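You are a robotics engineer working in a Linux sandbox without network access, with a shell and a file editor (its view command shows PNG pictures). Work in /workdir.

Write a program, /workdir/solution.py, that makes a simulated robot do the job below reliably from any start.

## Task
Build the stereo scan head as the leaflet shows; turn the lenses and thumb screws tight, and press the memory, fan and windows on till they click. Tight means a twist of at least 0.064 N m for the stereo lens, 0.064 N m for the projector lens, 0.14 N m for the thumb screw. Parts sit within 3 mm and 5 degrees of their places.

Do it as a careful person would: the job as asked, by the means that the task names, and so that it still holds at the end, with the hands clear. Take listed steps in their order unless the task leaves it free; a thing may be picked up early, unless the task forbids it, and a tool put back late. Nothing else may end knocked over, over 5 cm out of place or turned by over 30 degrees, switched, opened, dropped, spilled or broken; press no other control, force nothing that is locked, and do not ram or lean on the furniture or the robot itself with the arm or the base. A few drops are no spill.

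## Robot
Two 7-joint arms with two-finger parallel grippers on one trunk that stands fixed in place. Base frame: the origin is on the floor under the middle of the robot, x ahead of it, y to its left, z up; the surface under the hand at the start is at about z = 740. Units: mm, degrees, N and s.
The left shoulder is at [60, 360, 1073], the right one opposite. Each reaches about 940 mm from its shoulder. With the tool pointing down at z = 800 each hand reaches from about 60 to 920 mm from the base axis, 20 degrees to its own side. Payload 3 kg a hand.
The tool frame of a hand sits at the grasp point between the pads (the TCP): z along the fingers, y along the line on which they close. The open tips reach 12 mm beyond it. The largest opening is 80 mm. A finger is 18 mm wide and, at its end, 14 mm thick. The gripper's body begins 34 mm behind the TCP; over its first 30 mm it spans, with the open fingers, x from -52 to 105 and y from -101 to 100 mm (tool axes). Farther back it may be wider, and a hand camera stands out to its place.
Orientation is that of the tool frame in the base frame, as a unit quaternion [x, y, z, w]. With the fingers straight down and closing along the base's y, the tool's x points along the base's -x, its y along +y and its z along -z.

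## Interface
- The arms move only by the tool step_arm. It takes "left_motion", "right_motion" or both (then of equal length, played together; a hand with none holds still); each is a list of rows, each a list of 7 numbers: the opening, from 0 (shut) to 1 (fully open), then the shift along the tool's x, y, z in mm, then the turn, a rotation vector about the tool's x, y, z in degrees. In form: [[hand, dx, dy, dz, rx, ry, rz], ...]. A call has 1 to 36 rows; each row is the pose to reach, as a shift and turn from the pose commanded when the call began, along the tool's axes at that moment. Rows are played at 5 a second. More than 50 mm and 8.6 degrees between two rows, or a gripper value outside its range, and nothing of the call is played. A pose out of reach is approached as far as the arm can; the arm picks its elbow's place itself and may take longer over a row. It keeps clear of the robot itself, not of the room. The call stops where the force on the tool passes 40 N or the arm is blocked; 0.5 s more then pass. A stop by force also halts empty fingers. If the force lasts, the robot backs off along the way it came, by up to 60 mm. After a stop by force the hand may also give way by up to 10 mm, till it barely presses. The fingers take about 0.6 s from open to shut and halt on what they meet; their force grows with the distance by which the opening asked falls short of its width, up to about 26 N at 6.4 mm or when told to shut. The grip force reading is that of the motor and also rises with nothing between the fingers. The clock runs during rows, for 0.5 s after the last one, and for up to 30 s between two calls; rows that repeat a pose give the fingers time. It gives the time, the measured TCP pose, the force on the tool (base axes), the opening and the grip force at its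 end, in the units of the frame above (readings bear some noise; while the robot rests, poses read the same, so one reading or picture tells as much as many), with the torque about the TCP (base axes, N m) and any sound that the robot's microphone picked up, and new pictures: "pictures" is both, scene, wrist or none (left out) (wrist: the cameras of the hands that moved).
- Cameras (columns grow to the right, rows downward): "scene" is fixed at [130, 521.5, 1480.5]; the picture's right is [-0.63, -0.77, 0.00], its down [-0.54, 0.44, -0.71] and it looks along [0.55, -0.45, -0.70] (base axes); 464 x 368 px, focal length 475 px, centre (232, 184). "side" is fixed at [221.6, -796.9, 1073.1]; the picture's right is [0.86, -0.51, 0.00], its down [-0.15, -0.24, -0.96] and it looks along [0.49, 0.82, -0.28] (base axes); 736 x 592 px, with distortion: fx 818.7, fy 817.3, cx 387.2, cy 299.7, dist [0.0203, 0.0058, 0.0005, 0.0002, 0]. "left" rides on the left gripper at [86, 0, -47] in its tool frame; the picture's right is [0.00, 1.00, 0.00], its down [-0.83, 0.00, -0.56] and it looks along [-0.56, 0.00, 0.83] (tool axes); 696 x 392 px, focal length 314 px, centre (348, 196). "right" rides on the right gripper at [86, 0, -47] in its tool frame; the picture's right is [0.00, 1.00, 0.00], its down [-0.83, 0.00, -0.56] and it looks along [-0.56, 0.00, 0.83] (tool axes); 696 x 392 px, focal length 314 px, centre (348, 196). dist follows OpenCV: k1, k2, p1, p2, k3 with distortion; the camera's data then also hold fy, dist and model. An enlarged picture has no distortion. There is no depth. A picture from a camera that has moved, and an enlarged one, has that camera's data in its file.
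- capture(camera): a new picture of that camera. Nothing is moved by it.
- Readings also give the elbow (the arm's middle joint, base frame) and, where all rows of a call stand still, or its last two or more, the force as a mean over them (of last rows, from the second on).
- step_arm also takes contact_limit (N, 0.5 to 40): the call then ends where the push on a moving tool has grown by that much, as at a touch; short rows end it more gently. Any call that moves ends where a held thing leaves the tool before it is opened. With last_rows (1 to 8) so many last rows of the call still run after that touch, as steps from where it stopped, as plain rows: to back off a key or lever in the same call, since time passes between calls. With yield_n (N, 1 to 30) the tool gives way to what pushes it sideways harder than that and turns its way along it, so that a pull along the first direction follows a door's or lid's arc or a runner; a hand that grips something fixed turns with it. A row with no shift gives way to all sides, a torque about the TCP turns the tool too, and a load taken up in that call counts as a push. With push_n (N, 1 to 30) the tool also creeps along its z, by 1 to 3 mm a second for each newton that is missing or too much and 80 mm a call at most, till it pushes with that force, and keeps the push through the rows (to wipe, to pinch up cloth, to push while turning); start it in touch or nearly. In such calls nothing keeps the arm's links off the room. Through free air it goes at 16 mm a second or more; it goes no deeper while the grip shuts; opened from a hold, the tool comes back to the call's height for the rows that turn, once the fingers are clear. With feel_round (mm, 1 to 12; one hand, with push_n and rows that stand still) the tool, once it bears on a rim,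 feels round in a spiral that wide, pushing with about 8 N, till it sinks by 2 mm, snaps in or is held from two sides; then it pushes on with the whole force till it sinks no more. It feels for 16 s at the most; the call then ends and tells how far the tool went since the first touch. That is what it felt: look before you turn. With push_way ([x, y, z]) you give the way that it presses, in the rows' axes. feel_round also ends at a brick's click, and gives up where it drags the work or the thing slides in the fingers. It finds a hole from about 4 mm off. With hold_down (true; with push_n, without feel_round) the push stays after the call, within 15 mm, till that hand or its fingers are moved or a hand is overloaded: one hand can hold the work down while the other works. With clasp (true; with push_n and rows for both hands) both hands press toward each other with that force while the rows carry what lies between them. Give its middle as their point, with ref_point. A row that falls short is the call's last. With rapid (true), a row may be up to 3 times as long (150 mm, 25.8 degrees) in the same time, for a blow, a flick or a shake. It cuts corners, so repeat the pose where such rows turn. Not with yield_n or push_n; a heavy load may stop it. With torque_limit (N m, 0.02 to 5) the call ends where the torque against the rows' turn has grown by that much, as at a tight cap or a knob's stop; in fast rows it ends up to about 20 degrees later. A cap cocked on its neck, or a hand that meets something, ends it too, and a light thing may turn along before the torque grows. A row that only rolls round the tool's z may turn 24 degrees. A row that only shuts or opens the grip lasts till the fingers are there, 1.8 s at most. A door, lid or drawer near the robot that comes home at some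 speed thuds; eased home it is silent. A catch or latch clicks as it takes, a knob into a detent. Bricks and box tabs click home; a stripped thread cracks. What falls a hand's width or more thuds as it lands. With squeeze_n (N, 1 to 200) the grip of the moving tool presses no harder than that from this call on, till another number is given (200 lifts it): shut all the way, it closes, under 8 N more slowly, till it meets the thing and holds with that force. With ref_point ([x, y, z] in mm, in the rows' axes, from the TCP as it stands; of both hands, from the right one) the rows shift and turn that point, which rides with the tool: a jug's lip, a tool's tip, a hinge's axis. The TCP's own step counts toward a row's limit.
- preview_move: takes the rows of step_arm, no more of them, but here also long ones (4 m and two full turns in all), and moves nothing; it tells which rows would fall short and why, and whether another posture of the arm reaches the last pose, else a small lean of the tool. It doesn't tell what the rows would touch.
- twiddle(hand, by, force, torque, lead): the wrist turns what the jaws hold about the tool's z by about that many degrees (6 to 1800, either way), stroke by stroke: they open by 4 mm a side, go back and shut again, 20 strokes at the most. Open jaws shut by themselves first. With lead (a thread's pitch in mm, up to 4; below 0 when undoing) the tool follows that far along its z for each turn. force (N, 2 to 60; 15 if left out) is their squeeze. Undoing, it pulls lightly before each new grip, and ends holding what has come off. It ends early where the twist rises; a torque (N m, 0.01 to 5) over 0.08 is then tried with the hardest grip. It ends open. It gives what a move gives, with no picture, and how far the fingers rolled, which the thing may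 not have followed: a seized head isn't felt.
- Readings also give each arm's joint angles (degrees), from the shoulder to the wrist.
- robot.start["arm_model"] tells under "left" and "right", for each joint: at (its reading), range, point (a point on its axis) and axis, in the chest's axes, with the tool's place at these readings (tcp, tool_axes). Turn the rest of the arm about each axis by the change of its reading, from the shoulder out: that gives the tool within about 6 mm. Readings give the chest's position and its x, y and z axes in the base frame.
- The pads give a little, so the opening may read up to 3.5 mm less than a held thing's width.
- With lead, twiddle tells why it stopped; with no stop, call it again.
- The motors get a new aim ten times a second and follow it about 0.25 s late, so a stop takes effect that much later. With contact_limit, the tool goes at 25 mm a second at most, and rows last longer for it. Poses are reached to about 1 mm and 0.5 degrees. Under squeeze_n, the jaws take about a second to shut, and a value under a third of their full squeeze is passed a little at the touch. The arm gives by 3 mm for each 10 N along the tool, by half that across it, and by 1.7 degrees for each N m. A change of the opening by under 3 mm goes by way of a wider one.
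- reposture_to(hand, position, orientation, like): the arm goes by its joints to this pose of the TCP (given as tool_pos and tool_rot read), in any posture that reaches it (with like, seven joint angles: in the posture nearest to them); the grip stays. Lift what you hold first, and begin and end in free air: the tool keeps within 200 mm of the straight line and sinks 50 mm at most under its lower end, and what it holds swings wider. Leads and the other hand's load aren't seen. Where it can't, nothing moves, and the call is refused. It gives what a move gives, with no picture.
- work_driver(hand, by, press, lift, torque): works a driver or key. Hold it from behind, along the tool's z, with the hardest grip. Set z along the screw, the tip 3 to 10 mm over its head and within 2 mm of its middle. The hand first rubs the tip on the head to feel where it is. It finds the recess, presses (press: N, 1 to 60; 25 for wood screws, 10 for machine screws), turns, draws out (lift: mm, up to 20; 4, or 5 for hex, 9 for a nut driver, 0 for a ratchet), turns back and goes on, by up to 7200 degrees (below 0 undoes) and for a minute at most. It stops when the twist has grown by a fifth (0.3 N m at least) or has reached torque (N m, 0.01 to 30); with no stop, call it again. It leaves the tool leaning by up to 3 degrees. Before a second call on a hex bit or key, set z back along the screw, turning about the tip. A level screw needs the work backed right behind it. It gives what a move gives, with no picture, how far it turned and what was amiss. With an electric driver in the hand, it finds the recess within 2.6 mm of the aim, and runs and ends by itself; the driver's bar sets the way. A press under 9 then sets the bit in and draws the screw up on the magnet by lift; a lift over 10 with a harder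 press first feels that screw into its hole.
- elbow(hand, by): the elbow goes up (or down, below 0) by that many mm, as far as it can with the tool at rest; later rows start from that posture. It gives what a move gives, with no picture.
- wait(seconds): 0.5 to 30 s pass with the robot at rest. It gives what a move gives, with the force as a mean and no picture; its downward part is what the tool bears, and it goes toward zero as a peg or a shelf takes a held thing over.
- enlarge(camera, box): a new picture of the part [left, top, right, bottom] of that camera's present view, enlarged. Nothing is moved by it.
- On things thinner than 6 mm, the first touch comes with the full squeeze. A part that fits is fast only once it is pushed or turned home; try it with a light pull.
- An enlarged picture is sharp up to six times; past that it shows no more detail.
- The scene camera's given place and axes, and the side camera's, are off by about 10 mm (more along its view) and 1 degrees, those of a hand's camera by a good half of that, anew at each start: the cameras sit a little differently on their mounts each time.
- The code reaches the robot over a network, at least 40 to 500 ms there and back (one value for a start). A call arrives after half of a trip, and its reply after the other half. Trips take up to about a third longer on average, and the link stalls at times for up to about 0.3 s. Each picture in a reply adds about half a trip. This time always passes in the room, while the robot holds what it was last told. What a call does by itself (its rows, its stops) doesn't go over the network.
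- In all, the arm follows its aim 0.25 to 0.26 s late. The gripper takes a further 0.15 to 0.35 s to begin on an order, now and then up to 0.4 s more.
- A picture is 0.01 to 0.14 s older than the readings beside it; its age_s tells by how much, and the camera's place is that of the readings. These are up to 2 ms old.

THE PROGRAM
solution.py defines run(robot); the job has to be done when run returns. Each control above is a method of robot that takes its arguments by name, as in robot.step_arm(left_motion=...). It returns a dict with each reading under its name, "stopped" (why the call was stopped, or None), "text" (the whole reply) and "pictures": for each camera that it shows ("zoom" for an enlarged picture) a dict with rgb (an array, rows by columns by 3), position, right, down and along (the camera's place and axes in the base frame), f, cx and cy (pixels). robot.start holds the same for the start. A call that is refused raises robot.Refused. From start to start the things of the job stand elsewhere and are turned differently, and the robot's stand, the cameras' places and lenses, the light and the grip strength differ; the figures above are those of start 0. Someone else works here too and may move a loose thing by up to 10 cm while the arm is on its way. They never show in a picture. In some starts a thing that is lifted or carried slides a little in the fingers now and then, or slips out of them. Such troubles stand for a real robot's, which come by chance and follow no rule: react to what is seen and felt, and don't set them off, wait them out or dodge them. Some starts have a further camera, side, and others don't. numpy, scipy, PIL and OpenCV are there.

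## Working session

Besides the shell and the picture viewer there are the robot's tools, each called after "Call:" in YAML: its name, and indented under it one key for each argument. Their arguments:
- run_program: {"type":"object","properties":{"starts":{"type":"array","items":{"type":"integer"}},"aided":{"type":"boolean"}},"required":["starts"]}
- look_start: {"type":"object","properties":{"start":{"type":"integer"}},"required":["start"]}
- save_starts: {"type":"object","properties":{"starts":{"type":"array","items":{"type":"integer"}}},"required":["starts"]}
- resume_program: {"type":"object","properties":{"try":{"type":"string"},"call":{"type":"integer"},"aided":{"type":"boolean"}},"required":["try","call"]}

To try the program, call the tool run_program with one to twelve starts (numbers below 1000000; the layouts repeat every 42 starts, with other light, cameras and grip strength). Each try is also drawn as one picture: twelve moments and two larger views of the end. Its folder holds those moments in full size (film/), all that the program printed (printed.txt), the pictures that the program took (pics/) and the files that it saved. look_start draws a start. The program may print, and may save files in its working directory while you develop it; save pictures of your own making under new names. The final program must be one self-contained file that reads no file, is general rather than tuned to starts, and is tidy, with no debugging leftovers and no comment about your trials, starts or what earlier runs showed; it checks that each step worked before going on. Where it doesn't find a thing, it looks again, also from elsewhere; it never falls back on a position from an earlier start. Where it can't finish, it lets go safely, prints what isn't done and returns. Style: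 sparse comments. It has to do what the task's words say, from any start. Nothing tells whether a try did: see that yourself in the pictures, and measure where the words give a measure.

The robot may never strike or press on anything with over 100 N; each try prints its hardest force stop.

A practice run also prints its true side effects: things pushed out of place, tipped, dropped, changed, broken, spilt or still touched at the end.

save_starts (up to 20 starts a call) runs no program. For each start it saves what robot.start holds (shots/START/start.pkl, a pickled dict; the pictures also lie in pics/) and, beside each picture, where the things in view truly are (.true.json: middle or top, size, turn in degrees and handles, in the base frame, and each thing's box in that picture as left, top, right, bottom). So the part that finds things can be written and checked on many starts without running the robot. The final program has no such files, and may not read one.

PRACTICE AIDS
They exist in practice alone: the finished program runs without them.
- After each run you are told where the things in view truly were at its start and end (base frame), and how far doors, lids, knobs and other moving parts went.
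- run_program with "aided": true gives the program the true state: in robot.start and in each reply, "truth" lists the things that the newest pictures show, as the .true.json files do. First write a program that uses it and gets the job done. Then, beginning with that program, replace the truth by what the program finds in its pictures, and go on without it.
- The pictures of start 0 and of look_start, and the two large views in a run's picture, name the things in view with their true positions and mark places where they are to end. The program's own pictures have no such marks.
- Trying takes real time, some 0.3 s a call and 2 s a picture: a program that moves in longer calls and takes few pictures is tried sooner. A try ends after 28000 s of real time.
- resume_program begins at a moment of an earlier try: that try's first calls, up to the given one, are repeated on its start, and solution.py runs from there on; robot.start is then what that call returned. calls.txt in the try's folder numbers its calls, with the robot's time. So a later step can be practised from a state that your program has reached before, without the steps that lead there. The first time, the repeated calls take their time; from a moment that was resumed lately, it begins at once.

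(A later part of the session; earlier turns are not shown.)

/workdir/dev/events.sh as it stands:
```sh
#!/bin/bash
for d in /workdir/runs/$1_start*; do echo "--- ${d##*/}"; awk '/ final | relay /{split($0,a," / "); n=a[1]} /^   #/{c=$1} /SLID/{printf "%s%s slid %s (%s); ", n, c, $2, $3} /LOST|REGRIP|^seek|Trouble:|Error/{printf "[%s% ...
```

Call:
run_program:
  starts: [10,11,12,13,14,15,16,17,18,19]

```text
start 10: the program ran to its end; ended at 2281 s after 578 calls; force stops 1, the hardest at 40 N; side effects: none; picture: runs/029_start10/film.png
truly, at the start (base frame, mm): scanner chassis middle [665.0, 29.0, 782.0], turned -88.0 degrees; processor board middle [665.0, 310.0, 746.0], turned -59.0 degrees; copper heat sink middle [545.0, 211.0, 750.0], turned -90.0 degrees; camera module middle [662.0, -266.0, 756.0], turned -115.0 degrees; camera module middle [688.0, -330.0, 756.0], turned -92.0 degrees; pattern projector middle [555.0, -390.0, 755.0], turned -118.0 degrees; stripe slide middle [535.0, -314.0, 748.0], turned -96.0 degrees; texture camera middle [737.0, -339.0, 768.0], turned -101.0 degrees; drying cartridge middle [755.0, -424.0, 755.0], turned -67.0 degrees; scanner cover middle [808.0, 14.0, 776.0], turned -73.0 degrees; cooling fan middle [561.0, 285.0, 746.0], turned -107.0 degrees; memory module middle [831.0, 288.0, 770.0], turned -86.0 degrees; stereo lens middle [559.0, -188.0, 757.0], turned -92.0 degrees; stereo lens middle [793.0, -285.0, 757.0], turned -100.0 degrees; projector lens middle [714.0, -263.0, 757.0], turned -99.0 degrees; thumb screw middle [825.0, 364.0, 758.0], turned -86.0 degrees
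truly, at the end (base frame, mm): scanner chassis middle [665.0, 29.0, 782.0], turned -88.0 degrees; processor board middle [663.0, 90.0, 771.0], turned -88.0 degrees; copper heat sink middle [663.0, 103.0, 779.0], turned -88.0 degrees; camera module middle [660.0, 154.0, 772.0], turned 93.0 degrees; camera module middle [670.0, -96.0, 772.0], turned -88.0 degrees; pattern projector middle [666.0, 11.0, 771.0], turned -88.0 degrees; stripe slide middle [666.0, 11.0, 787.0], turned -91.0 degrees; texture camera middle [667.0, -29.0, 784.0], turned -88.0 degrees; drying cartridge middle [668.0, -60.0, 771.0], turned -36.0 degrees; scanner cover middle [665.0, 29.0, 792.0], turned -88.0 degrees; cooling fan middle [663.0, 103.0, 791.0], turned -87.0 degrees; memory module middle [664.0, 68.0, 779.0], turned -88.0 degrees; stereo lens middle [660.0, 154.0, 801.0], turned -57.0 degrees; stereo lens middle [670.0, -96.0, 802.0], turned 126.0 degrees; projector lens middle [666.0, 11.0, 797.0], turned -80.0 degrees; thumb screw middle [672.0, -141.0, 829.0], turned -165.0 degrees

start 11: the program ran to its end; ended at 1657 s after 508 calls; force stops 0; side effects: none; picture: runs/029_start11/film.png
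truly, at the start (base frame, mm): scanner chassis middle [685.0, -19.0, 782.0], turned -102.0 degrees; processor board middle [738.0, 244.0, 746.0], turned -90.0 degrees; copper heat sink middle [614.0, 229.0, 750.0], turned -107.0 degrees; camera module middle [550.0, -112.0, 756.0], turned -65.0 degrees; camera module middle [539.0, -303.0, 756.0], turned -75.0 degrees; pattern projector middle [594.0, -375.0, 755.0], turned -98.0 degrees; stripe slide middle [584.0, -312.0, 748.0], turned -53.0 degrees; texture camera middle [603.0, -248.0, 768.0], turned -102.0 degrees; drying cartridge middle [808.0, -380.0, 755.0], turned -72.0 degrees; scanner cover middle [848.0, -25.0, 776.0], turned -96.0 degrees; cooling fan middle [595.0, 338.0, 746.0], turned -87.0 degrees; memory module middle [826.0, 307.0, 770.0], turned -105.0 degrees; stereo lens middle [538.0, -177.0, 757.0], turned -123.0 degrees; stereo lens middle [682.0, -280.0, 757.0], turned -116.0 degrees; projector lens middle [760.0, -265.0, 757.0], turned -96.0 degrees; thumb screw middle [845.0, 380.0, 758.0], turned -105.0 degrees
truly, at the end (base frame, mm): scanner chassis middle [682.0, -18.0, 782.0], turned -101.0 degrees; processor board middle [693.0, 43.0, 771.0], turned -101.0 degrees; copper heat sink middle [695.0, 56.0, 779.0], turned -101.0 degrees; camera module middle [705.0, 105.0, 772.0], turned -101.0 degrees; camera module middle [658.0, -141.0, 772.0], turned -101.0 degrees; pattern projector middle [678.0, -36.0, 771.0], turned -101.0 degrees; stripe slide middle [677.0, -36.0, 787.0], turned -101.0 degrees; texture camera middle [670.0, -75.0, 784.0], turned -102.0 degrees; drying cartridge middle [665.0, -105.0, 771.0], turned -39.0 degrees; scanner cover middle [681.0, -18.0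, 792.0], turned -101.0 degrees; cooling fan middle [695.0, 56.0, 791.0], turned -101.0 degrees; memory module middle [689.0, 22.0, 778.0], turned -101.0 degrees; stereo lens middle [705.0, 105.0, 801.0], turned -126.0 degrees; stereo lens middle [658.0, -141.0, 801.0], turned -113.0 degrees; projector lens middle [678.0, -36.0, 797.0], turned -75.0 degrees; thumb screw middle [649.0, -185.0, 829.0], turned -168.0 degrees

start 12: the program ran to its end; ended at 1579 s after 473 calls; force stops 0; side effects: none; picture: runs/029_start12/film.png
truly, at the start (base frame, mm): scanner chassis middle [674.0, -14.0, 782.0], turned -76.0 degrees; processor board middle [692.0, 285.0, 746.0], turned -80.0 degrees; copper heat sink middle [547.0, 145.0, 750.0], turned -69.0 degrees; camera module middle [524.0, -184.0, 756.0], turned -100.0 degrees; camera module middle [534.0, -285.0, 756.0], turned -70.0 degrees; pattern projector middle [588.0, -423.0, 755.0], turned -116.0 degrees; stripe slide middle [543.0, -342.0, 748.0], turned -56.0 degrees; texture camera middle [591.0, -247.0, 768.0], turned -53.0 degrees; drying cartridge middle [833.0, -303.0, 755.0], turned -112.0 degrees; scanner cover middle [833.0, 8.0, 776.0], turned -93.0 degrees; cooling fan middle [531.0, 218.0, 746.0], turned -71.0 degrees; memory module middle [817.0, 254.0, 770.0], turned -102.0 degrees; stereo lens middle [640.0, -264.0, 757.0], turned -82.0 degrees; stereo lens middle [671.0, -318.0, 757.0], turned -81.0 degrees; projector lens middle [732.0, -266.0, 757.0], turned -107.0 degrees; thumb screw middle [833.0, 329.0, 758.0], turned -102.0 degrees
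truly, at the end (base frame, mm): scanner chassis middle [674.0, -13.0, 782.0], turned -76.0 degrees; processor board middle [659.0, 47.0, 771.0], turned -76.0 degrees; copper heat sink middle [656.0, 60.0, 779.0], turned -76.0 degrees; camera module middle [643.0, 108.0, 772.0], turned -76.0 degrees; camera module middle [705.0, -134.0, 772.0], turned -76.0 degrees; pattern projector middle [678.0, -31.0, 771.0], turned -76.0 degrees; stripe slide middle [679.0, -31.0, 787.0], turned -76.0 degrees; texture camera middle [688.0, -69.0, 784.0], turned -76.0 degrees; drying cartridge middle [696.0, -100.0, 771.0], turned -83.0 degrees; scanner cover middle [674.0, -13.0, 792.0], turned -76.0 degrees; cooling fan middle [656.0, 60.0, 791.0], turned -76.0 degrees; memory module middle [664.0, 26.0, 779.0], turned -76.0 degrees; stereo lens middle [643.0, 108.0, 801.0], turned -23.0 degrees; stereo lens middle [705.0, -134.0, 801.0], turned -81.0 degrees; projector lens middle [678.0, -31.0, 797.0], turned -92.0 degrees; thumb screw middle [633.0, 152.0, 829.0], turned -133.0 degrees

start 13: the program ran to its end; ended at 1792 s after 567 calls; force stops 0; side effects: none; picture: runs/029_start13/film.png
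truly, at the start (base frame, mm): scanner chassis middle [660.0, 19.0, 782.0], turned -91.0 degrees; processor board middle [684.0, 294.0, 746.0], turned -105.0 degrees; copper heat sink middle [615.0, 260.0, 750.0], turned -115.0 degrees; camera module middle [515.0, -251.0, 756.0], turned -96.0 degrees; camera module middle [585.0, -324.0, 756.0], turned -66.0 degrees; pattern projector middle [573.0, -400.0, 755.0], turned -108.0 degrees; stripe slide middle [697.0, -385.0, 748.0], turned -122.0 degrees; texture camera middle [846.0, -282.0, 768.0], turned -118.0 degrees; drying cartridge middle [603.0, -267.0, 755.0], turned -122.0 degrees; scanner cover middle [833.0, -29.0, 776.0], turned -78.0 degrees; cooling fan middle [548.0, 243.0, 746.0], turned -97.0 degrees; memory module middle [871.0, 281.0, 770.0], turned -64.0 degrees; stereo lens middle [585.0, -153.0, 757.0], turned -100.0 degrees; stereo lens middle [694.0, -248.0, 757.0], turned -90.0 degrees; projector lens middle [749.0, -256.0, 757.0], turned -91.0 degrees; thumb screw middle [837.0, 350.0, 758.0], turned -64.0 degrees
truly, at the end (base frame, mm): scanner chassis middle [659.0, 19.0, 782.0], turned -91.0 degrees; processor board middle [660.0, 81.0, 771.0], turned -91.0 degrees; copper heat sink middle [660.0, 94.0, 779.0], turned -91.0 degrees; camera module middle [660.0, 144.0, 772.0], turned -89.0 degrees; camera module middle [657.0, -106.0, 772.0], turned 91.0 degrees; pattern projector middle [659.0, 1.0, 771.0], turned -90.0 degrees; stripe slide middle [658.0, 1.0, 787.0], turned -91.0 degrees; texture camera middle [658.0, -39.0, 784.0], turned -91.0 degrees; drying cartridge middle [658.0, -70.0, 771.0], turned -107.0 degrees; scanner cover middle [658.0, 19.0, 792.0], turned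 -91.0 degrees; cooling fan middle [660.0, 94.0, 791.0], turned -91.0 degrees; memory module middle [659.0, 59.0, 778.0], turned -91.0 degrees; stereo lens middle [660.0, 144.0, 801.0], turned -23.0 degrees; stereo lens middle [657.0, -106.0, 801.0], turned -75.0 degrees; projector lens middle [659.0, 1.0, 797.0], turned -59.0 degrees; thumb screw middle [661.0, 189.0, 829.0], turned -100.0 degrees

start 14: the program ran to its end; ended at 1642 s after 532 calls; force stops 0; side effects: none; picture: runs/029_start14/film.png
truly, at the start (base frame, mm): scanner chassis middle [709.0, -21.0, 782.0], turned -89.0 degrees; processor board middle [582.0, 135.0, 746.0], turned -51.0 degrees; copper heat sink middle [603.0, 253.0, 750.0], turned -109.0 degrees; camera module middle [584.0, -207.0, 756.0], turned -90.0 degrees; camera module middle [674.0, -326.0, 756.0], turned -91.0 degrees; pattern projector middle [625.0, -397.0, 755.0], turned -97.0 degrees; stripe slide middle [570.0, -386.0, 748.0], turned -106.0 degrees; texture camera middle [819.0, -259.0, 768.0], turned -108.0 degrees; drying cartridge middle [739.0, -372.0, 755.0], turned -115.0 degrees; scanner cover middle [863.0, -10.0, 776.0], turned -94.0 degrees; cooling fan middle [571.0, 308.0, 746.0], turned -108.0 degrees; memory module middle [849.0, 276.0, 770.0], turned -65.0 degrees; stereo lens middle [525.0, -148.0, 757.0], turned -117.0 degrees; stereo lens middle [725.0, -252.0, 757.0], turned -92.0 degrees; projector lens middle [617.0, -126.0, 757.0], turned -98.0 degrees; thumb screw middle [818.0, 345.0, 758.0], turned -65.0 degrees
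truly, at the end (base frame, mm): scanner chassis middle [708.0, -21.0, 782.0], turned -88.0 degrees; processor board middle [706.0, 41.0, 771.0], turned -88.0 degrees; copper heat sink middle [705.0, 54.0, 779.0], turned -88.0 degrees; camera module middle [705.0, 104.0, 772.0], turned -88.0 degrees; camera module middle [711.0, -146.0, 772.0], turned -88.0 degrees; pattern projector middle [708.0, -39.0, 771.0], turned -88.0 degrees; stripe slide middle [708.0, -39.0, 787.0], turned -89.0 degrees; texture camera middle [710.0, -79.0, 784.0], turned -89.0 degrees; drying cartridge middle [710.0, -110.0, 771.0], turned -83.0 degrees; scanner cover middle [708.0, -21.0, 792.0], turned -88.0 degrees; cooling fan middle [705.0, 54.0, 791.0], turned -88.0 degrees; memory module middle [707.0, 19.0, 778.0], turned -89.0 degrees; stereo lens middle [705.0, 104.0, 801.0], turned -98.0 degrees; stereo lens middle [711.0, -146.0, 801.0], turned -92.0 degrees; projector lens middle [708.0, -39.0, 797.0], turned -79.0 degrees; thumb screw middle [703.0, 149.0, 829.0], turned -114.0 degrees

start 15: the program ran to its end; ended at 1065 s after 370 calls; force stops 0; side effects: none; picture: runs/029_start15/film.png
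truly, at the start (base frame, mm): scanner chassis middle [708.0, -12.0, 782.0], turned -86.0 degrees; processor board middle [682.0, 278.0, 746.0], turned -111.0 degrees; copper heat sink middle [558.0, 230.0, 750.0], turned -74.0 degrees; camera module middle [576.0, -226.0, 756.0], turned -115.0 degrees; camera module middle [552.0, -333.0, 756.0], turned -81.0 degrees; pattern projector middle [570.0, -412.0, 755.0], turned -61.0 degrees; stripe slide middle [598.0, -342.0, 748.0], turned -91.0 degrees; texture camera middle [712.0, -328.0, 768.0], turned -127.0 degrees; drying cartridge middle [772.0, -302.0, 755.0], turned -89.0 degrees; scanner cover middle [859.0, -30.0, 776.0], turned -84.0 degrees; cooling fan middle [609.0, 289.0, 746.0], turned -71.0 degrees; memory module middle [811.0, 246.0, 770.0], turned -89.0 degrees; stereo lens middle [616.0, -138.0, 757.0], turned -77.0 degrees; stereo lens middle [650.0, -335.0, 757.0], turned -78.0 degrees; projector lens middle [710.0, -249.0, 757.0], turned -70.0 degrees; thumb screw middle [809.0, 322.0, 758.0], turned -89.0 degrees
truly, at the end (base frame, mm): scanner chassis middle [708.0, -12.0, 782.0], turned -86.0 degrees; processor board middle [704.0, 51.0, 771.0], turned -86.0 degrees; copper heat sink middle [703.0, 64.0, 779.0], turned -176.0 degrees; camera module middle [700.0, 113.0, 772.0], turned -86.0 degrees; camera module middle [716.0, -136.0, 772.0], turned -86.0 degrees; pattern projector middle [710.0, -30.0, 771.0], turned -86.0 degrees; stripe slide middle [709.0, -30.0, 787.0], turned -88.0 degrees; texture camera middle [712.0, -70.0, 784.0], turned -87.0 degrees; drying cartridge middle [714.0, -100.0, 771.0], turned -71.0 degrees; scanner cover middle [810.0, -90.0, 776.0],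 turned -84.0 degrees; cooling fan middle [703.0, 64.0, 791.0], turned -87.0 degrees; memory module middle [705.0, 29.0, 779.0], turned -86.0 degrees; stereo lens middle [700.0, 113.0, 801.0], turned -72.0 degrees; stereo lens middle [716.0, -136.0, 801.0], turned -60.0 degrees; projector lens middle [710.0, -30.0, 797.0], turned -65.0 degrees; thumb screw middle [809.0, 322.0, 758.0], turned -89.0 degrees
14 Trouble('the way is blocked')

start 16: the program ran to its end; ended at 1935 s after 532 calls; force stops 0; side effects: none; picture: runs/029_start16/film.png
truly, at the start (base frame, mm): scanner chassis middle [691.0, -14.0, 782.0], turned -93.0 degrees; processor board middle [682.0, 291.0, 746.0], turned -97.0 degrees; copper heat sink middle [525.0, 170.0, 750.0], turned -112.0 degrees; camera module middle [531.0, -268.0, 756.0], turned -116.0 degrees; camera module middle [589.0, -268.0, 756.0], turned -74.0 degrees; pattern projector middle [565.0, -416.0, 755.0], turned -92.0 degrees; stripe slide middle [729.0, -313.0, 748.0], turned -87.0 degrees; texture camera middle [845.0, -287.0, 768.0], turned -68.0 degrees; drying cartridge middle [711.0, -363.0, 755.0], turned -117.0 degrees; scanner cover middle [842.0, -17.0, 776.0], turned -97.0 degrees; cooling fan middle [587.0, 243.0, 746.0], turned -81.0 degrees; memory module middle [812.0, 302.0, 770.0], turned -86.0 degrees; stereo lens middle [789.0, -270.0, 757.0], turned -70.0 degrees; stereo lens middle [648.0, -326.0, 757.0], turned -55.0 degrees; projector lens middle [715.0, -264.0, 757.0], turned -81.0 degrees; thumb screw middle [806.0, 378.0, 758.0], turned -86.0 degrees
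truly, at the end (base frame, mm): scanner chassis middle [689.0, -14.0, 782.0], turned -93.0 degrees; processor board middle [693.0, 49.0, 771.0], turned -93.0 degrees; copper heat sink middle [693.0, 62.0, 779.0], turned -93.0 degrees; camera module middle [684.0, -138.0, 772.0], turned -92.0 degrees; camera module middle [695.0, 111.0, 772.0], turned -92.0 degrees; pattern projector middle [689.0, -32.0, 771.0], turned -93.0 degrees; texture camera middle [687.0, -72.0, 784.0], turned -93.0 degrees; drying cartridge middle [685.0, -102.0, 771.0], turned -89.0 degrees; scanner cover middle [690.0, -13.0, 792.0], turned -93.0 degrees; cooling fan middle [693.0, 62.0, 791.0], turned -93.0 degrees; memory module middle [692.0, 27.0, 779.0], turned -93.0 degrees; stereo lens middle [695.0, 111.0, 801.0], turned -27.0 degrees; stereo lens middle [684.0, -138.0, 801.0], turned -28.0 degrees; projector lens middle [689.0, -32.0, 797.0], turned -69.0 degrees; thumb screw middle [697.0, 156.0, 829.0], turned -141.0 degrees; thumb screw middle [682.0, -184.0, 829.0], turned -117.0 degrees

start 17: the program ran to its end; ended at 1477 s after 464 calls; force stops 0; side effects: none; picture: runs/029_start17/film.png
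truly, at the start (base frame, mm): scanner chassis middle [664.0, -10.0, 782.0], turned -85.0 degrees; processor board middle [752.0, 250.0, 746.0], turned -70.0 degrees; copper heat sink middle [563.0, 229.0, 750.0], turned -63.0 degrees; camera module middle [537.0, -228.0, 756.0], turned -72.0 degrees; camera module middle [566.0, -322.0, 756.0], turned -88.0 degrees; pattern projector middle [552.0, -384.0, 755.0], turned -59.0 degrees; stripe slide middle [666.0, -415.0, 748.0], turned -93.0 degrees; texture camera middle [847.0, -302.0, 768.0], turned -128.0 degrees; drying cartridge middle [780.0, -346.0, 755.0], turned -129.0 degrees; scanner cover middle [835.0, -67.0, 776.0], turned -96.0 degrees; cooling fan middle [569.0, 293.0, 746.0], turned -57.0 degrees; memory module middle [832.0, 219.0, 770.0], turned -87.0 degrees; stereo lens middle [539.0, -135.0, 757.0], turned -92.0 degrees; stereo lens middle [638.0, -291.0, 757.0], turned -83.0 degrees; projector lens middle [710.0, -246.0, 757.0], turned -65.0 degrees; thumb screw middle [827.0, 295.0, 758.0], turned -87.0 degrees
truly, at the end (base frame, mm): scanner chassis middle [664.0, -11.0, 782.0], turned -84.0 degrees; processor board middle [658.0, 51.0, 771.0], turned -84.0 degrees; copper heat sink middle [657.0, 64.0, 779.0], turned -84.0 degrees; camera module middle [651.0, 113.0, 772.0], turned -84.0 degrees; camera module middle [678.0, -135.0, 772.0], turned -83.0 degrees; pattern projector middle [666.0, -29.0, 771.0], turned -84.0 degrees; stripe slide middle [666.0, -29.0, 787.0], turned -86.0 degrees; texture camera middle [671.0, -69.0, 784.0], turned -85.0 degrees; drying cartridge middle [674.0, -99.0, 771.0], turned -94.0 degrees; scanner cover middle [665.0, -11.0, 792.0], turned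 -84.0 degrees; cooling fan middle [657.0, 64.0, 791.0], turned -84.0 degrees; memory module middle [660.0, 29.0, 778.0], turned -84.0 degrees; stereo lens middle [651.0, 113.0, 801.0], turned -70.0 degrees; stereo lens middle [678.0, -135.0, 801.0], turned -77.0 degrees; projector lens middle [666.0, -29.0, 797.0], turned 31.0 degrees; thumb screw middle [647.0, 158.0, 829.0], turned -121.0 degrees

start 18: the program ran to its end; ended at 1649 s after 565 calls; force stops 0; side effects: none; picture: runs/029_start18/film.png
truly, at the start (base frame, mm): scanner chassis middle [652.0, -11.0, 782.0], turned -106.0 degrees; processor board middle [659.0, 246.0, 746.0], turned -81.0 degrees; copper heat sink middle [589.0, 226.0, 750.0], turned -64.0 degrees; camera module middle [560.0, -240.0, 756.0], turned -74.0 degrees; camera module middle [600.0, -303.0, 756.0], turned -56.0 degrees; pattern projector middle [563.0, -407.0, 755.0], turned -116.0 degrees; stripe slide middle [730.0, -322.0, 748.0], turned -96.0 degrees; texture camera middle [652.0, -335.0, 768.0], turned -53.0 degrees; drying cartridge middle [851.0, -364.0, 755.0], turned -73.0 degrees; scanner cover middle [827.0, -66.0, 776.0], turned -78.0 degrees; cooling fan middle [592.0, 284.0, 746.0], turned -83.0 degrees; memory module middle [837.0, 195.0, 770.0], turned -71.0 degrees; stereo lens middle [660.0, -268.0, 757.0], turned -93.0 degrees; stereo lens middle [530.0, -306.0, 757.0], turned -56.0 degrees; projector lens middle [709.0, -252.0, 757.0], turned -91.0 degrees; thumb screw middle [812.0, 267.0, 758.0], turned -71.0 degrees
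truly, at the end (base frame, mm): scanner chassis middle [652.0, -11.0, 782.0], turned -106.0 degrees; processor board middle [669.0, 48.0, 771.0], turned -106.0 degrees; copper heat sink middle [673.0, 60.0, 779.0], turned -106.0 degrees; camera module middle [685.0, 109.0, 772.0], turned -106.0 degrees; camera module middle [618.0, -132.0, 772.0], turned -105.0 degrees; pattern projector middle [647.0, -29.0, 771.0], turned 75.0 degrees; stripe slide middle [648.0, -29.0, 787.0], turned -107.0 degrees; texture camera middle [636.0, -67.0, 784.0], turned -106.0 degrees; drying cartridge middle [627.0, -97.0, 771.0], turned -104.0 degrees; scanner cover middle [652.0, -11.0, 792.0], turned -106.0 degrees; cooling fan middle [673.0, 60.0, 791.0], turned -106.0 degrees; memory module middle [663.0, 27.0, 778.0], turned -106.0 degrees; stereo lens middle [685.0, 109.0, 801.0], turned -63.0 degrees; stereo lens middle [618.0, -132.0, 801.0], turned -41.0 degrees; projector lens middle [647.0, -29.0, 797.0], turned -76.0 degrees; thumb screw middle [698.0, 152.0, 829.0], turned -100.0 degrees

start 19: the program ran to its end; ended at 718 s after 302 calls; force stops 0; side effects: sc lens0 is still touched; picture: runs/029_start19/film.png
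truly, at the start (base frame, mm): scanner chassis middle [718.0, 2.0, 782.0], turned -87.0 degrees; processor board middle [672.0, 311.0, 746.0], turned -109.0 degrees; copper heat sink middle [596.0, 201.0, 750.0], turned -81.0 degrees; camera module middle [559.0, -118.0, 756.0], turned -76.0 degrees; camera module middle [676.0, -298.0, 756.0], turned -75.0 degrees; pattern projector middle [605.0, -388.0, 755.0], turned -79.0 degrees; stripe slide middle [533.0, -264.0, 748.0], turned -112.0 degrees; texture camera middle [680.0, -230.0, 768.0], turned -92.0 degrees; drying cartridge middle [626.0, -333.0, 755.0], turned -127.0 degrees; scanner cover middle [834.0, -42.0, 776.0], turned -86.0 degrees; cooling fan middle [530.0, 336.0, 746.0], turned -82.0 degrees; memory module middle [857.0, 248.0, 770.0], turned -69.0 degrees; stereo lens middle [591.0, -193.0, 757.0], turned -91.0 degrees; stereo lens middle [794.0, -325.0, 757.0], turned -111.0 degrees; projector lens middle [755.0, -229.0, 757.0], turned -92.0 degrees; thumb screw middle [830.0, 319.0, 758.0], turned -69.0 degrees
truly, at the end (base frame, mm): scanner chassis middle [701.0, 11.0, 782.0], turned -82.0 degrees; processor board middle [692.0, 72.0, 771.0], turned -82.0 degrees; copper heat sink middle [690.0, 85.0, 779.0], turned -82.0 degrees; camera module middle [684.0, 135.0, 772.0], turned -82.0 degrees; camera module middle [719.0, -112.0, 772.0], turned -82.0 degrees; pattern projector middle [703.0, -7.0, 771.0], turned -82.0 degrees; stripe slide middle [703.0, -7.0, 787.0], turned -84.0 degrees; texture camera middle [680.0, -230.0, 768.0], turned -92.0 degrees; drying cartridge middle [626.0, -333.0, 755.0], turned -127.0 degrees; scanner cover middle [834.0, -42.0, 776.0], turned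 -86.0 degrees; cooling fan middle [690.0, 85.0, 791.0], turned -82.0 degrees; memory module middle [695.0, 50.0, 778.0], turned -83.0 degrees; stereo lens middle [684.0, 135.0, 803.0], turned -52.0 degrees; stereo lens middle [794.0, -325.0, 757.0], turned -111.0 degrees; projector lens middle [703.0, -7.0, 797.0], turned -69.0 degrees; thumb screw middle [830.0, 320.0, 758.0], turned -69.0 degrees
10 Trouble('the left lens does not get tight')
```

```bash
cd /workdir; for s in 10 11 12 13 14 15 16 17 18 19; do echo "=== $s"; grep -E "LOST|REGRIP|SLID|heard: (thud|crack)|Trouble|stopped: (force|the force|the arm)|out of reach|handover" runs/029_start$s/log.txt | sed 's/ j=[-0-9,]*//' | cut -c1-190; done
```

```text
=== 10
LOST the camera module is not where it was
   SLID 1.33 0.98
      fit #253 ['SLIDE'] moved [ 0.07 -0.12 -0.  ] [0. 0. 0.] support 0.87 1.00
      fit #255 ['SLIDE'] moved [-0.28 -0.07 -0.  ] [ 0.  0. -0.] support 0.86 1.00
      fit #259 ['SLIDE'] moved [ 0.32 -0.13 -0.23] [-0.35 -2.44 -0.02] support 0.87 0.66
      fit #262 ['SLIDE'] moved [-0.   -0.03  0.13] [ 0. -0. -0.] support 0.87 0.65
      fit #275 ['SLIDE'] moved [-0.61  0.26 -0.  ] [-0. -0. -0.] support 0.91 0.73
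   #330 twiddle r  {'by': 720, 'force': 15, 'torque': 0.1024, 'lead': 0.9} t=1085 p=[668.2 -97.  818.3] F=[-0.4  0.2  0.3] w=45.2 stops so far: 1, the hardest at 40 N | stopped: the force on
REGRIP the cover has slid in the fingers
   SLID 1.29 0.16
   SLID 2.22 0.52
=== 11
      fit #175 ['SLIDE'] moved [ 0.34 -0.31 -0.  ] [-0.  0. -0.] support 0.89 1.00
      fit #177 ['SLIDE'] moved [ 0.02 -0.07 -0.  ] [-0.  0.  0.] support 0.88 1.00
      fit #181 ['SLIDE'] moved [0.52 0.52 0.24] [-0.85 -2.4   0.04] support 0.88 0.65
      fit #184 ['SLIDE'] moved [-0.   -0.01 -0.  ] [ 0. -0.  0.] support 0.90 0.65
      fit #199 ['SLIDE'] moved [-0.23  1.26  0.  ] [-0. -0.  0.] support 0.94 0.73
   SLID 21.16 0.68
REGRIP the texture camera has slid in the fingers
   SLID 2.31 0.86
=== 12
      fit #177 ['SLIDE'] moved [-0.07 -0.18 -0.  ] [0. 0. 0.] support 0.87 1.00
      fit #179 ['SLIDE'] moved [-0.33 -0.04 -0.  ] [0. 0. 0.] support 0.86 1.00
      fit #184 ['SLIDE'] moved [-0.29 -0.01 -0.09] [-0.06 -0.66 -0.03] support 0.87 0.65
      fit #187 ['SLIDE'] moved [ 0.  -0.  -0.1] [-0. -0. -0.] support 0.88 0.65
      fit #196 ['SLIDE'] moved [-0.37  0.4  -0.  ] [-0. -0. -0.] support 0.92 0.73
=== 13
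LOST the pattern projector has left the fingers
   SLID 13.76 0.91
REGRIP the left camera has slid in the fingers
LOST the camera module is not where it was
LOST the camera module has left the fingers
      fit #275 ['SLIDE'] moved [ 0.02  0.54 -0.  ] [0. 0. 0.] support 0.88 1.00
      fit #277 ['SLIDE'] moved [ 0.09 -0.01 -0.  ] [ 0. -0. -0.] support 0.87 1.00
      fit #281 ['SLIDE'] moved [-0.19 -0.42 -0.12] [-0.49 -0.27  0.06] support 0.88 0.68
      fit #284 ['SLIDE'] moved [ 0.01  0.03 -0.04] [-0. -0. -0.] support 0.86 0.68
      fit #293 ['SLIDE'] moved [-0.45  0.08 -0.  ] [-0. -0.  0.] support 0.94 0.73
   SLID 5.16 0.89
=== 14
      fit #219 ['SLIDE'] moved [-0.51  0.55 -0.  ] [ 0.  0. -0.] support 0.85 1.00
      fit #221 ['SLIDE'] moved [-0.11 -0.19 -0.  ] [ 0.  0. -0.] support 0.86 1.00
      fit #224 ['SLIDE'] moved [-0.14  0.04  0.2 ] [-0.27 -2.1   0.  ] support 0.86 0.66
      fit #227 ['SLIDE'] moved [-0.01 -0.03 -0.11] [ 0. -0.  0.] support 0.84 0.66
      fit #237 ['SLIDE'] moved [-0.62  0.81  0.  ] [-0. -0.  0.] support 0.92 0.73
=== 15
LOST the heat sink is not where it was
      fit #199 ['SLIDE'] moved [ 0.14  0.28 -0.  ] [ 0. -0. -0.] support 0.89 1.00
      fit #203 ['SLIDE'] moved [0.46 0.08 0.02] [-0.81 -1.05 -0.04] support 0.86 0.72
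      fit #206 ['SLIDE'] moved [-0.01 -0.02  0.19] [ 0. -0.  0.] support 0.86 0.71
      fit #213 ['SLIDE'] moved [-0.06  0.51  0.  ] [0. 0. 0.] support 0.94 0.73
      fit #216 ['SLIDE'] moved [-0.22  0.26 -0.  ] [-0.  0.  0.] support 0.91 0.72
      fit #221 ['SLIDE'] moved [-0.01 -0.22  0.29] [-0.    1.56 -0.08] support 0.87 0.49
      fit #224 ['SLIDE'] moved [ 0.   -0.02  0.02] [ 0. -0. -0.] support 0.87 0.70
      fit #233 ['SLIDE'] moved [-0.04 -0.13 -0.  ] [-0.  0.  0.] support 0.92 0.73
      fit #236 ['SLIDE'] moved [ 0.15 -0.1   0.  ] [-0. -0.  0.] support 0.92 0.73
      fit #239 ['SLIDE'] moved [0.43 0.14 0.91] [-0.34 -0.86 -0.06] support 0.86 0.49
      fit #242 ['SLIDE'] moved [-0.   -0.02  0.21] [ 0. -0.  0.] support 0.87 0.68
      fit #249 ['SLIDE'] moved [-0.17  0.4   0.  ] [ 0. -0.  0.] support 0.92 0.73
   #367 step_arm r 24  t=1053 p=[ 803.5  -96.4 1030.2] F=[-0.7  2.   0.3] w=72.0 right hand out of reach, approached as far as the arm can: row 13 (row 13: the arm is stretched; short by 9.0
   #369 step_arm r 24  t=1061 p=[ 803.1  -95.6 1029.4] F=[-0.4 -0.1 -0.1] w=72.0 right hand out of reach, approached as far as the arm can: row 13 (row 13: the arm is stretched; short by 8.0
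    raise Trouble('the way is blocked')
<run_path>.Trouble: the way is blocked
=== 16
      fit #189 ['SLIDE'] moved [-0.46  0.25 -0.  ] [ 0. -0. -0.] support 0.87 1.00
      fit #192 ['SLIDE'] moved [-1.64  0.58 -1.22] [-0.76 -3.02  0.  ] support 0.79 0.68
      fit #195 ['SLIDE'] moved [ 0.01 -0.    0.14] [ 0. -0.  0.] support 0.77 0.68
      fit #210 ['SLIDE'] moved [-0.66  0.36  0.  ] [0. 0. 0.] support 0.91 0.73
=== 17
      fit #178 ['SLIDE'] moved [-0.28 -0.37 -0.  ] [ 0.  0. -0.] support 0.87 1.00
      fit #182 ['SLIDE'] moved [0.22 0.04 0.42] [-0.7  -2.11 -0.  ] support 0.88 0.66
      fit #185 ['SLIDE'] moved [-0.01 -0.01 -0.05] [ 0. -0. -0.] support 0.92 0.66
      fit #197 ['SLIDE'] moved [-0.37  0.27  0.  ] [-0. -0.  0.] support 0.92 0.73
=== 18
LOST the pattern projector is not where it was
      fit #204 ['SLIDE'] moved [ 0.1  -0.15 -0.  ] [0. 0. 0.] support 0.87 1.00
      fit #206 ['SLIDE'] moved [-0.05 -0.11 -0.  ] [0. 0. 0.] support 0.86 1.00
      fit #212 ['SLIDE'] moved [ 0.59 -0.1   0.5 ] [-1.31 -2.11  0.01] support 0.88 0.66
      fit #215 ['SLIDE'] moved [0.02 0.01 0.36] [-0.  0.  0.] support 0.91 0.66
      fit #232 ['SLIDE'] moved [-0.16  0.21 -0.  ] [-0. -0. -0.] support 0.93 0.73
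      fit #234 ['SLIDE'] moved [0.34 0.14 0.  ] [-0.  0. -0.] support 0.93 0.73
      fit #237 ['SLIDE'] moved [-0.4   0.02  0.79] [-0.63  0.16 -0.03] support 0.87 0.50
      fit #240 ['SLIDE'] moved [ 0.   -0.   -0.13] [-0. -0.  0.] support 0.79 0.70
      fit #253 ['SLIDE'] moved [-0.15  0.01  0.  ] [-0.  0.  0.] support 0.93 0.73
      fit #256 ['SLIDE'] moved [ 0.14  0.21 -0.  ] [-0.  0. -0.] support 0.94 0.73
      fit #261 ['SLIDE'] moved [ 0.09  0.2  -0.27] [-0.55  2.45 -0.  ] support 0.93 0.50
      fit #264 ['SLIDE'] moved [ 0.   -0.01 -0.05] [0. 0. 0.] support 0.94 0.68
      fit #279 ['SLIDE'] moved [-0.38 -0.1  -0.  ] [-0.  0.  0.] support 0.95 0.73
=== 19
   SLID 1.23 0.85
   SLID 2.61 0.85
      fit #216 ['SLIDE'] moved [-0.44  0.1  -0.  ] [0. 0. 0.] support 0.90 1.00
      fit #218 ['SLIDE'] moved [-0.16  0.17 -0.  ] [ 0. -0. -0.] support 0.88 1.00
      fit #221 ['SLIDE'] moved [ 0.28 -0.16  0.48] [-0.15 -0.44 -0.  ] support 0.86 0.63
      fit #224 ['SLIDE'] moved [ 0.   -0.01 -0.03] [-0. -0. -0.] support 0.88 0.63
      fit #233 ['SLIDE'] moved [-0.13  0.16  0.  ] [-0. -0. -0.] support 0.92 0.73
    raise Trouble(f'the {step.name} does not get tight')
<run_path>.Trouble: the left lens does not get tight
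```

```bash
cd /workdir && tail -75 runs/029_start19/log.txt | cut -c1-260 | grep -v "^ *File\|^    [a-z]"
```

```text
   #250 step_arm r 3  t=473 j=43,53,-22,81,34,46,-72 p=[718.8 -17.4 819.4] F=[-0.2  0.1 -0.2] w=37.6 
   #251 step_arm r 5  t=475 j=43,50,-22,82,34,48,-71 p=[719.  -18.5 839.2] F=[0.  0.5 0. ] w=37.6 
   #252 step_arm r 5  t=477 j=46,52,-27,76,25,58,-62 p=[717.9 -16.9 860.3] F=[-0.6  0.   0.3] w=44.5 
      fit #253 ['BEAM_LENS'] moved [0.29 0.13 0.  ] [-0.  0.  0.] support 0.87 1.00
   #254 step_arm r 10 {'contact_limit': 8} t=480 j=45,57,-25,74,26,54,-62 p=[718.5 -15.3 814.9] F=[-0.3  0.2 -0.4] w=44.5 
   #255 step_arm r 3  t=482 j=45,57,-25,74,26,54,-62 p=[718.5 -15.2 815. ] F=[-0.1 -1.1 -0.1] w=29.7 
   #256 twiddle r  {'by': 360, 'force': 15, 'torque': 0.1024, 'lead': 0.9} t=511 j=31,54,-5,74,5,52,-53 p=[718.8 -16.  814.3] F=[0.  0.  0.2] w=46.1 fingers rolled: 360.0 | strokes: 4
   #257 step_arm r 4  t=513 j=31,54,-5,74,5,52,-52 p=[719.2 -14.5 814.5] F=[-0.8  0.5  0.4] w=46.1 
   #258 step_arm r 4  t=514 j=31,54,-5,74,5,52,-52 p=[719.2 -14.5 814.6] F=[-0.2  0.3  0.1] w=46.1 
   #259 step_arm r 4  t=516 j=31,54,-5,74,5,52,-52 p=[719.1 -15.6 814.5] F=[ 0.2 -0.3  1. ] w=46.1 
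   #260 twiddle r  {'by': 720, 'force': 15, 'torque': 0.1024, 'lead': 0.9} t=579 j=20,54,11,74,-10,52,-46 p=[718.6 -16.  813.5] F=[ 0.5 -1.  -0.3] w=46.1 fingers rolled: 710.0 | strokes: 7 | stopped: the twist at the wrist rose to the torque asked for
   #261 step_arm r 7  t=581 j=20,50,11,75,-10,56,-46 p=[718.8 -14.7 857.7] F=[-0.1 -0.8  0.2] w=46.1 
      fit #262 ['BEAM_LENS'] moved [ 0.2  0.4 -0. ] [-0.  0. -0.] support 0.86 1.00
   left [-0.65  0.39] 0 0.86
== checkpoint projector lens call 262
left lens / stereo lens final left 0.32 [-0. -0. 33.] (array([ 0., -0.,  0.]), -74.99999999994274) 7 29.50 None
   #263 step_arm r 14  t=585 j=-4,-18,-6,145,-2,53,-8 p=[ 479.  -431.4 1027.3] F=[ 0.   0.9 -0.6] w=46.1 
   #264 step_arm l 29  t=592 j=46,58,-0,65,0,57,-29 p=[ 590.9 -192.4  817.9] F=[-0.5 -0.1 -0.1] w=43.3 
      fit #265 ['LENS'] moved [-0.41 -0.33 -0.  ] [-0.  0.  0.] support 0.82 1.00
   #266 step_arm l 10 {'contact_limit': 8} t=595 j=47,64,-2,63,2,54,-30 p=[ 591.7 -191.6  771.5] F=[0.3 0.2 0.4] w=43.3 
   #267 step_arm l 4  t=596 j=47,64,-2,63,2,54,-30 p=[ 591.7 -191.6  773.4] F=[ 0.1 -0.6  0.5] w=43.3 
   #268 step_arm l 4  t=597 j=47,64,-2,62,2,54,-30 p=[ 591.6 -192.4  774.4] F=[0.7 0.1 0.1] w=43.3 
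   #269 step_arm l 4  t=599 j=47,63,-2,63,2,54,-30 p=[ 590.9 -191.9  773.8] F=[ 0.1  0.3 -0.7] w=43.3 
   #270 step_arm l 3  t=601 j=47,63,-2,63,2,54,-30 p=[ 590.9 -191.9  773.7] F=[ 0.9 -0.1  0.3] w=28.9 
      fit #271 ['LENS'] moved [ 2.52  0.94 -0.76] [ 0.27 -1.29  0.03] support 0.86 0.82
   in hand 0.86
   #272 step_arm l 7  t=603 j=47,60,-2,64,2,55,-30 p=[ 591.2 -191.5  800.1] F=[-0.8  0.6 -1.2] w=28.9 
   #273 step_arm l 18  t=607 j=24,40,-5,93,4,47,-55 p=[712.2 127.7 856.2] F=[-0.2  0.7 -0.4] w=28.9 
      fit #274 ['LENS'] moved [-0.01  0.01 -0.18] [-0.  0.  0.] support 0.80 0.83
   sag 0.18 0.80
      fit #275 ['CAMERA'] moved [-0.02 -0.16 -0.  ] [ 0.   -0.    0.58] support 0.90 0.80
   #276 step_arm l 6 {'contact_limit': 6} t=610 j=24,43,-5,93,4,44,-55 p=[710.1 127.1 824.5] F=[ 0.2 -0.7 -0.8] w=28.9 
   #277 step_arm l 4  t=612 j=24,43,-5,93,4,44,-54 p=[711.2 127.7 824.7] F=[ 0.6 -0.2 -1.2] w=28.9 
   #278 step_arm l 4  t=613 j=24,43,-5,93,4,44,-54 p=[711.1 127.8 825.8] F=[ 0.1 -0.6 -0.7] w=28.9 
   #279 step_arm l 11 {'push_n': 4, 'yield_n': 1.5} t=616 j=24,44,-5,92,4,44,-54 p=[711.3 127.6 820. ] F=[-1.   0.6  4.3] w=28.9 
   level [-0.07  0.24  0.1 ] [0.07 0.09 0.14]
   #280 step_arm l 5 {'push_n': 1} t=617 j=24,44,-5,92,4,44,-54 p=[711.3 127.6 820. ] F=[0.3 0.2 0. ] w=28.9 
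   #281 twiddle l  {'by': 360, 'force': 15, 'torque': 0.1024, 'lead': 0.9} t=676 j=15,43,5,94,-4,44,-30 p=[708.7 132.7 822.6] F=[ 0.3  0.2 -0.4] w=0.0 fingers rolled: 340.0 | strokes: 3 | stopped: the grip shut on nothing
   #282 twiddle l  {'by': -340.0, 'force': 15, 'lead': -0.9} t=678 j=15,43,5,94,-4,44,-30 p=[708.7 132.7 822.6] F=[0.4 0.6 0.5] w=0.0 fingers rolled: 0.0 | strokes: 0 | stopped: the jaws are shut, and hold nothing
   #283 step_arm l 4  t=679 j=15,44,5,93,-4,44,-29 p=[710.4 127.8 819.3] F=[-0.1 -1.1  1.1] w=0.0 
   #284 step_arm l 4  t=680 j=15,44,5,92,-4,44,-29 p=[711.7 127.4 820.6] F=[ 0.6 -0.1 -0.3] w=0.0 
   #285 twiddle l  {'by': 720, 'force': 15, 'torque': 0.1024, 'lead': 0.9} t=682 j=15,44,5,92,-4,44,-29 p=[711.7 127.4 820.6] F=[-1.   0.1 -0.3] w=0.0 fingers rolled: 0.0 | strokes: 0 | stopped: the jaws are shut, and hold nothing
   #286 twiddle l  {'by': -60, 'force': 15, 'lead': -0.9} t=684 j=15,44,5,92,-4,44,-29 p=[711.7 127.4 820.7] F=[ 1.   0.2 -0.4] w=0.0 fingers rolled: 0.0 | strokes: 0 | stopped: the jaws are shut, and hold nothing
   #287 twiddle l  {'by': 720, 'force': 15, 'torque': 0.1024, 'lead': 0.9} t=687 j=15,44,5,92,-4,44,-29 p=[711.7 127.4 820.7] F=[ 0.3  0.1 -0.7] w=0.0 fingers rolled: 0.0 | strokes: 0 | stopped: the jaws are shut, and hold nothing
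   #288 twiddle l  {'by': -60, 'force': 15, 'lead': -0.9} t=689 j=15,44,5,92,-4,44,-29 p=[711.6 127.4 820.7] F=[-0.6  0.1 -0.5] w=0.0 fingers rolled: 0.0 | strokes: 0 | stopped: the jaws are shut, and hold nothing
   #289 twiddle l  {'by': 720, 'force': 15, 'torque': 0.1024, 'lead': 0.9} t=691 j=15,44,5,92,-4,44,-29 p=[711.6 127.4 820.6] F=[-0.5 -0.3 -0.1] w=0.0 fingers rolled: 0.0 | strokes: 0 | stopped: the jaws are shut, and hold nothing
   #290 twiddle l  {'by': -60, 'force': 15, 'lead': -0.9} t=693 j=15,44,5,92,-4,44,-29 p=[711.6 127.4 820.7] F=[ 0.1 -0.1 -0.4] w=0.0 fingers rolled: 0.0 | strokes: 0 | stopped: the jaws are shut, and hold nothing
   #291 twiddle l  {'by': 720, 'force': 15, 'torque': 0.1024, 'lead': 0.9} t=695 j=15,44,5,92,-4,44,-29 p=[711.7 127.4 820.7] F=[ 0.  -0.2  0.1] w=0.0 fingers rolled: 0.0 | strokes: 0 | stopped: the jaws are shut, and hold nothing
   #292 twiddle l  {'by': -60, 'force': 15, 'lead': -0.9} t=697 j=15,44,5,92,-4,44,-29 p=[711.7 127.4 820.7] F=[ 0.4  0.  -0.2] w=0.0 fingers rolled: 0.0 | strokes: 0 | stopped: the jaws are shut, and hold nothing
   #293 twiddle l  {'by': 720, 'force': 15, 'torque': 0.1024, 'lead': 0.9} t=699 j=15,44,5,92,-4,44,-29 p=[711.6 127.4 820.6] F=[ 0.2  0.2 -0.3] w=0.0 fingers rolled: 0.0 | strokes: 0 | stopped: the jaws are shut, and hold nothing
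   #294 twiddle l  {'by': -60, 'force': 15, 'lead': -0.9} t=701 j=15,44,5,92,-4,44,-29 p=[711.6 127.4 820.6] F=[-0.6  0.1  0. ] w=0.0 fingers rolled: 0.0 | strokes: 0 | stopped: the jaws are shut, and hold nothing
   #295 twiddle l  {'by': 720, 'force': 15, 'torque': 0.1024, 'lead': 0.9} t=703 j=15,44,5,92,-4,44,-29 p=[711.6 127.4 820.6] F=[-0.5  1.3 -0.8] w=0.0 fingers rolled: 0.0 | strokes: 0 | stopped: the jaws are shut, and hold nothing
   #296 twiddle l  {'by': -60, 'force': 15, 'lead': -0.9} t=705 j=15,44,5,92,-4,44,-29 p=[711.6 127.4 820.7] F=[-0.2  0.3 -0.2] w=0.0 fingers rolled: 0.0 | strokes: 0 | stopped: the jaws are shut, and hold nothing
   #297 twiddle l  {'by': 720, 'force': 15, 'torque': 0.1024, 'lead': 0.9} t=707 j=15,44,5,92,-4,44,-29 p=[711.6 127.4 820.6] F=[-0.7 -0.3  0.3] w=0.0 fingers rolled: 0.0 | strokes: 0 | stopped: the jaws are shut, and hold nothing
   #298 twiddle l  {'by': -60, 'force': 15, 'lead': -0.9} t=709 j=15,44,5,92,-4,44,-29 p=[711.6 127.4 820.6] F=[-0.2 -0.1 -0.6] w=0.0 fingers rolled: 0.0 | strokes: 0 | stopped: the jaws are shut, and hold nothing
   #299 twiddle l  {'by': 720, 'force': 15, 'torque': 0.1024, 'lead': 0.9} t=712 j=15,44,5,92,-4,44,-29 p=[711.6 127.4 820.6] F=[-1.1 -0.3  0.4] w=0.0 fingers rolled: 0.0 | strokes: 0 | stopped: the jaws are shut, and hold nothing
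   #300 twiddle l  {'by': -60, 'force': 15, 'lead': -0.9} t=714 j=15,44,5,92,-4,44,-29 p=[711.6 127.4 820.6] F=[ 0.3  0.1 -0.2] w=0.0 fingers rolled: 0.0 | strokes: 0 | stopped: the jaws are shut, and hold nothing
   #301 twiddle l  {'by': 720, 'force': 15, 'torque': 0.1024, 'lead': 0.9} t=716 j=15,44,5,92,-4,44,-29 p=[711.6 127.4 820.6] F=[-0.4  0.3 -0.7] w=0.0 fingers rolled: 0.0 | strokes: 0 | stopped: the jaws are shut, and hold nothing
   #302 twiddle l  {'by': -60, 'force': 15, 'lead': -0.9} t=718 j=15,44,5,92,-4,44,-29 p=[711.6 127.4 820.6] F=[ 0.5 -0.7  0.7] w=0.0 fingers rolled: 0.0 | strokes: 0 | stopped: the jaws are shut, and hold nothing
Traceback (most recent call last):
<run_path>.Trouble: the left lens does not get tight
```

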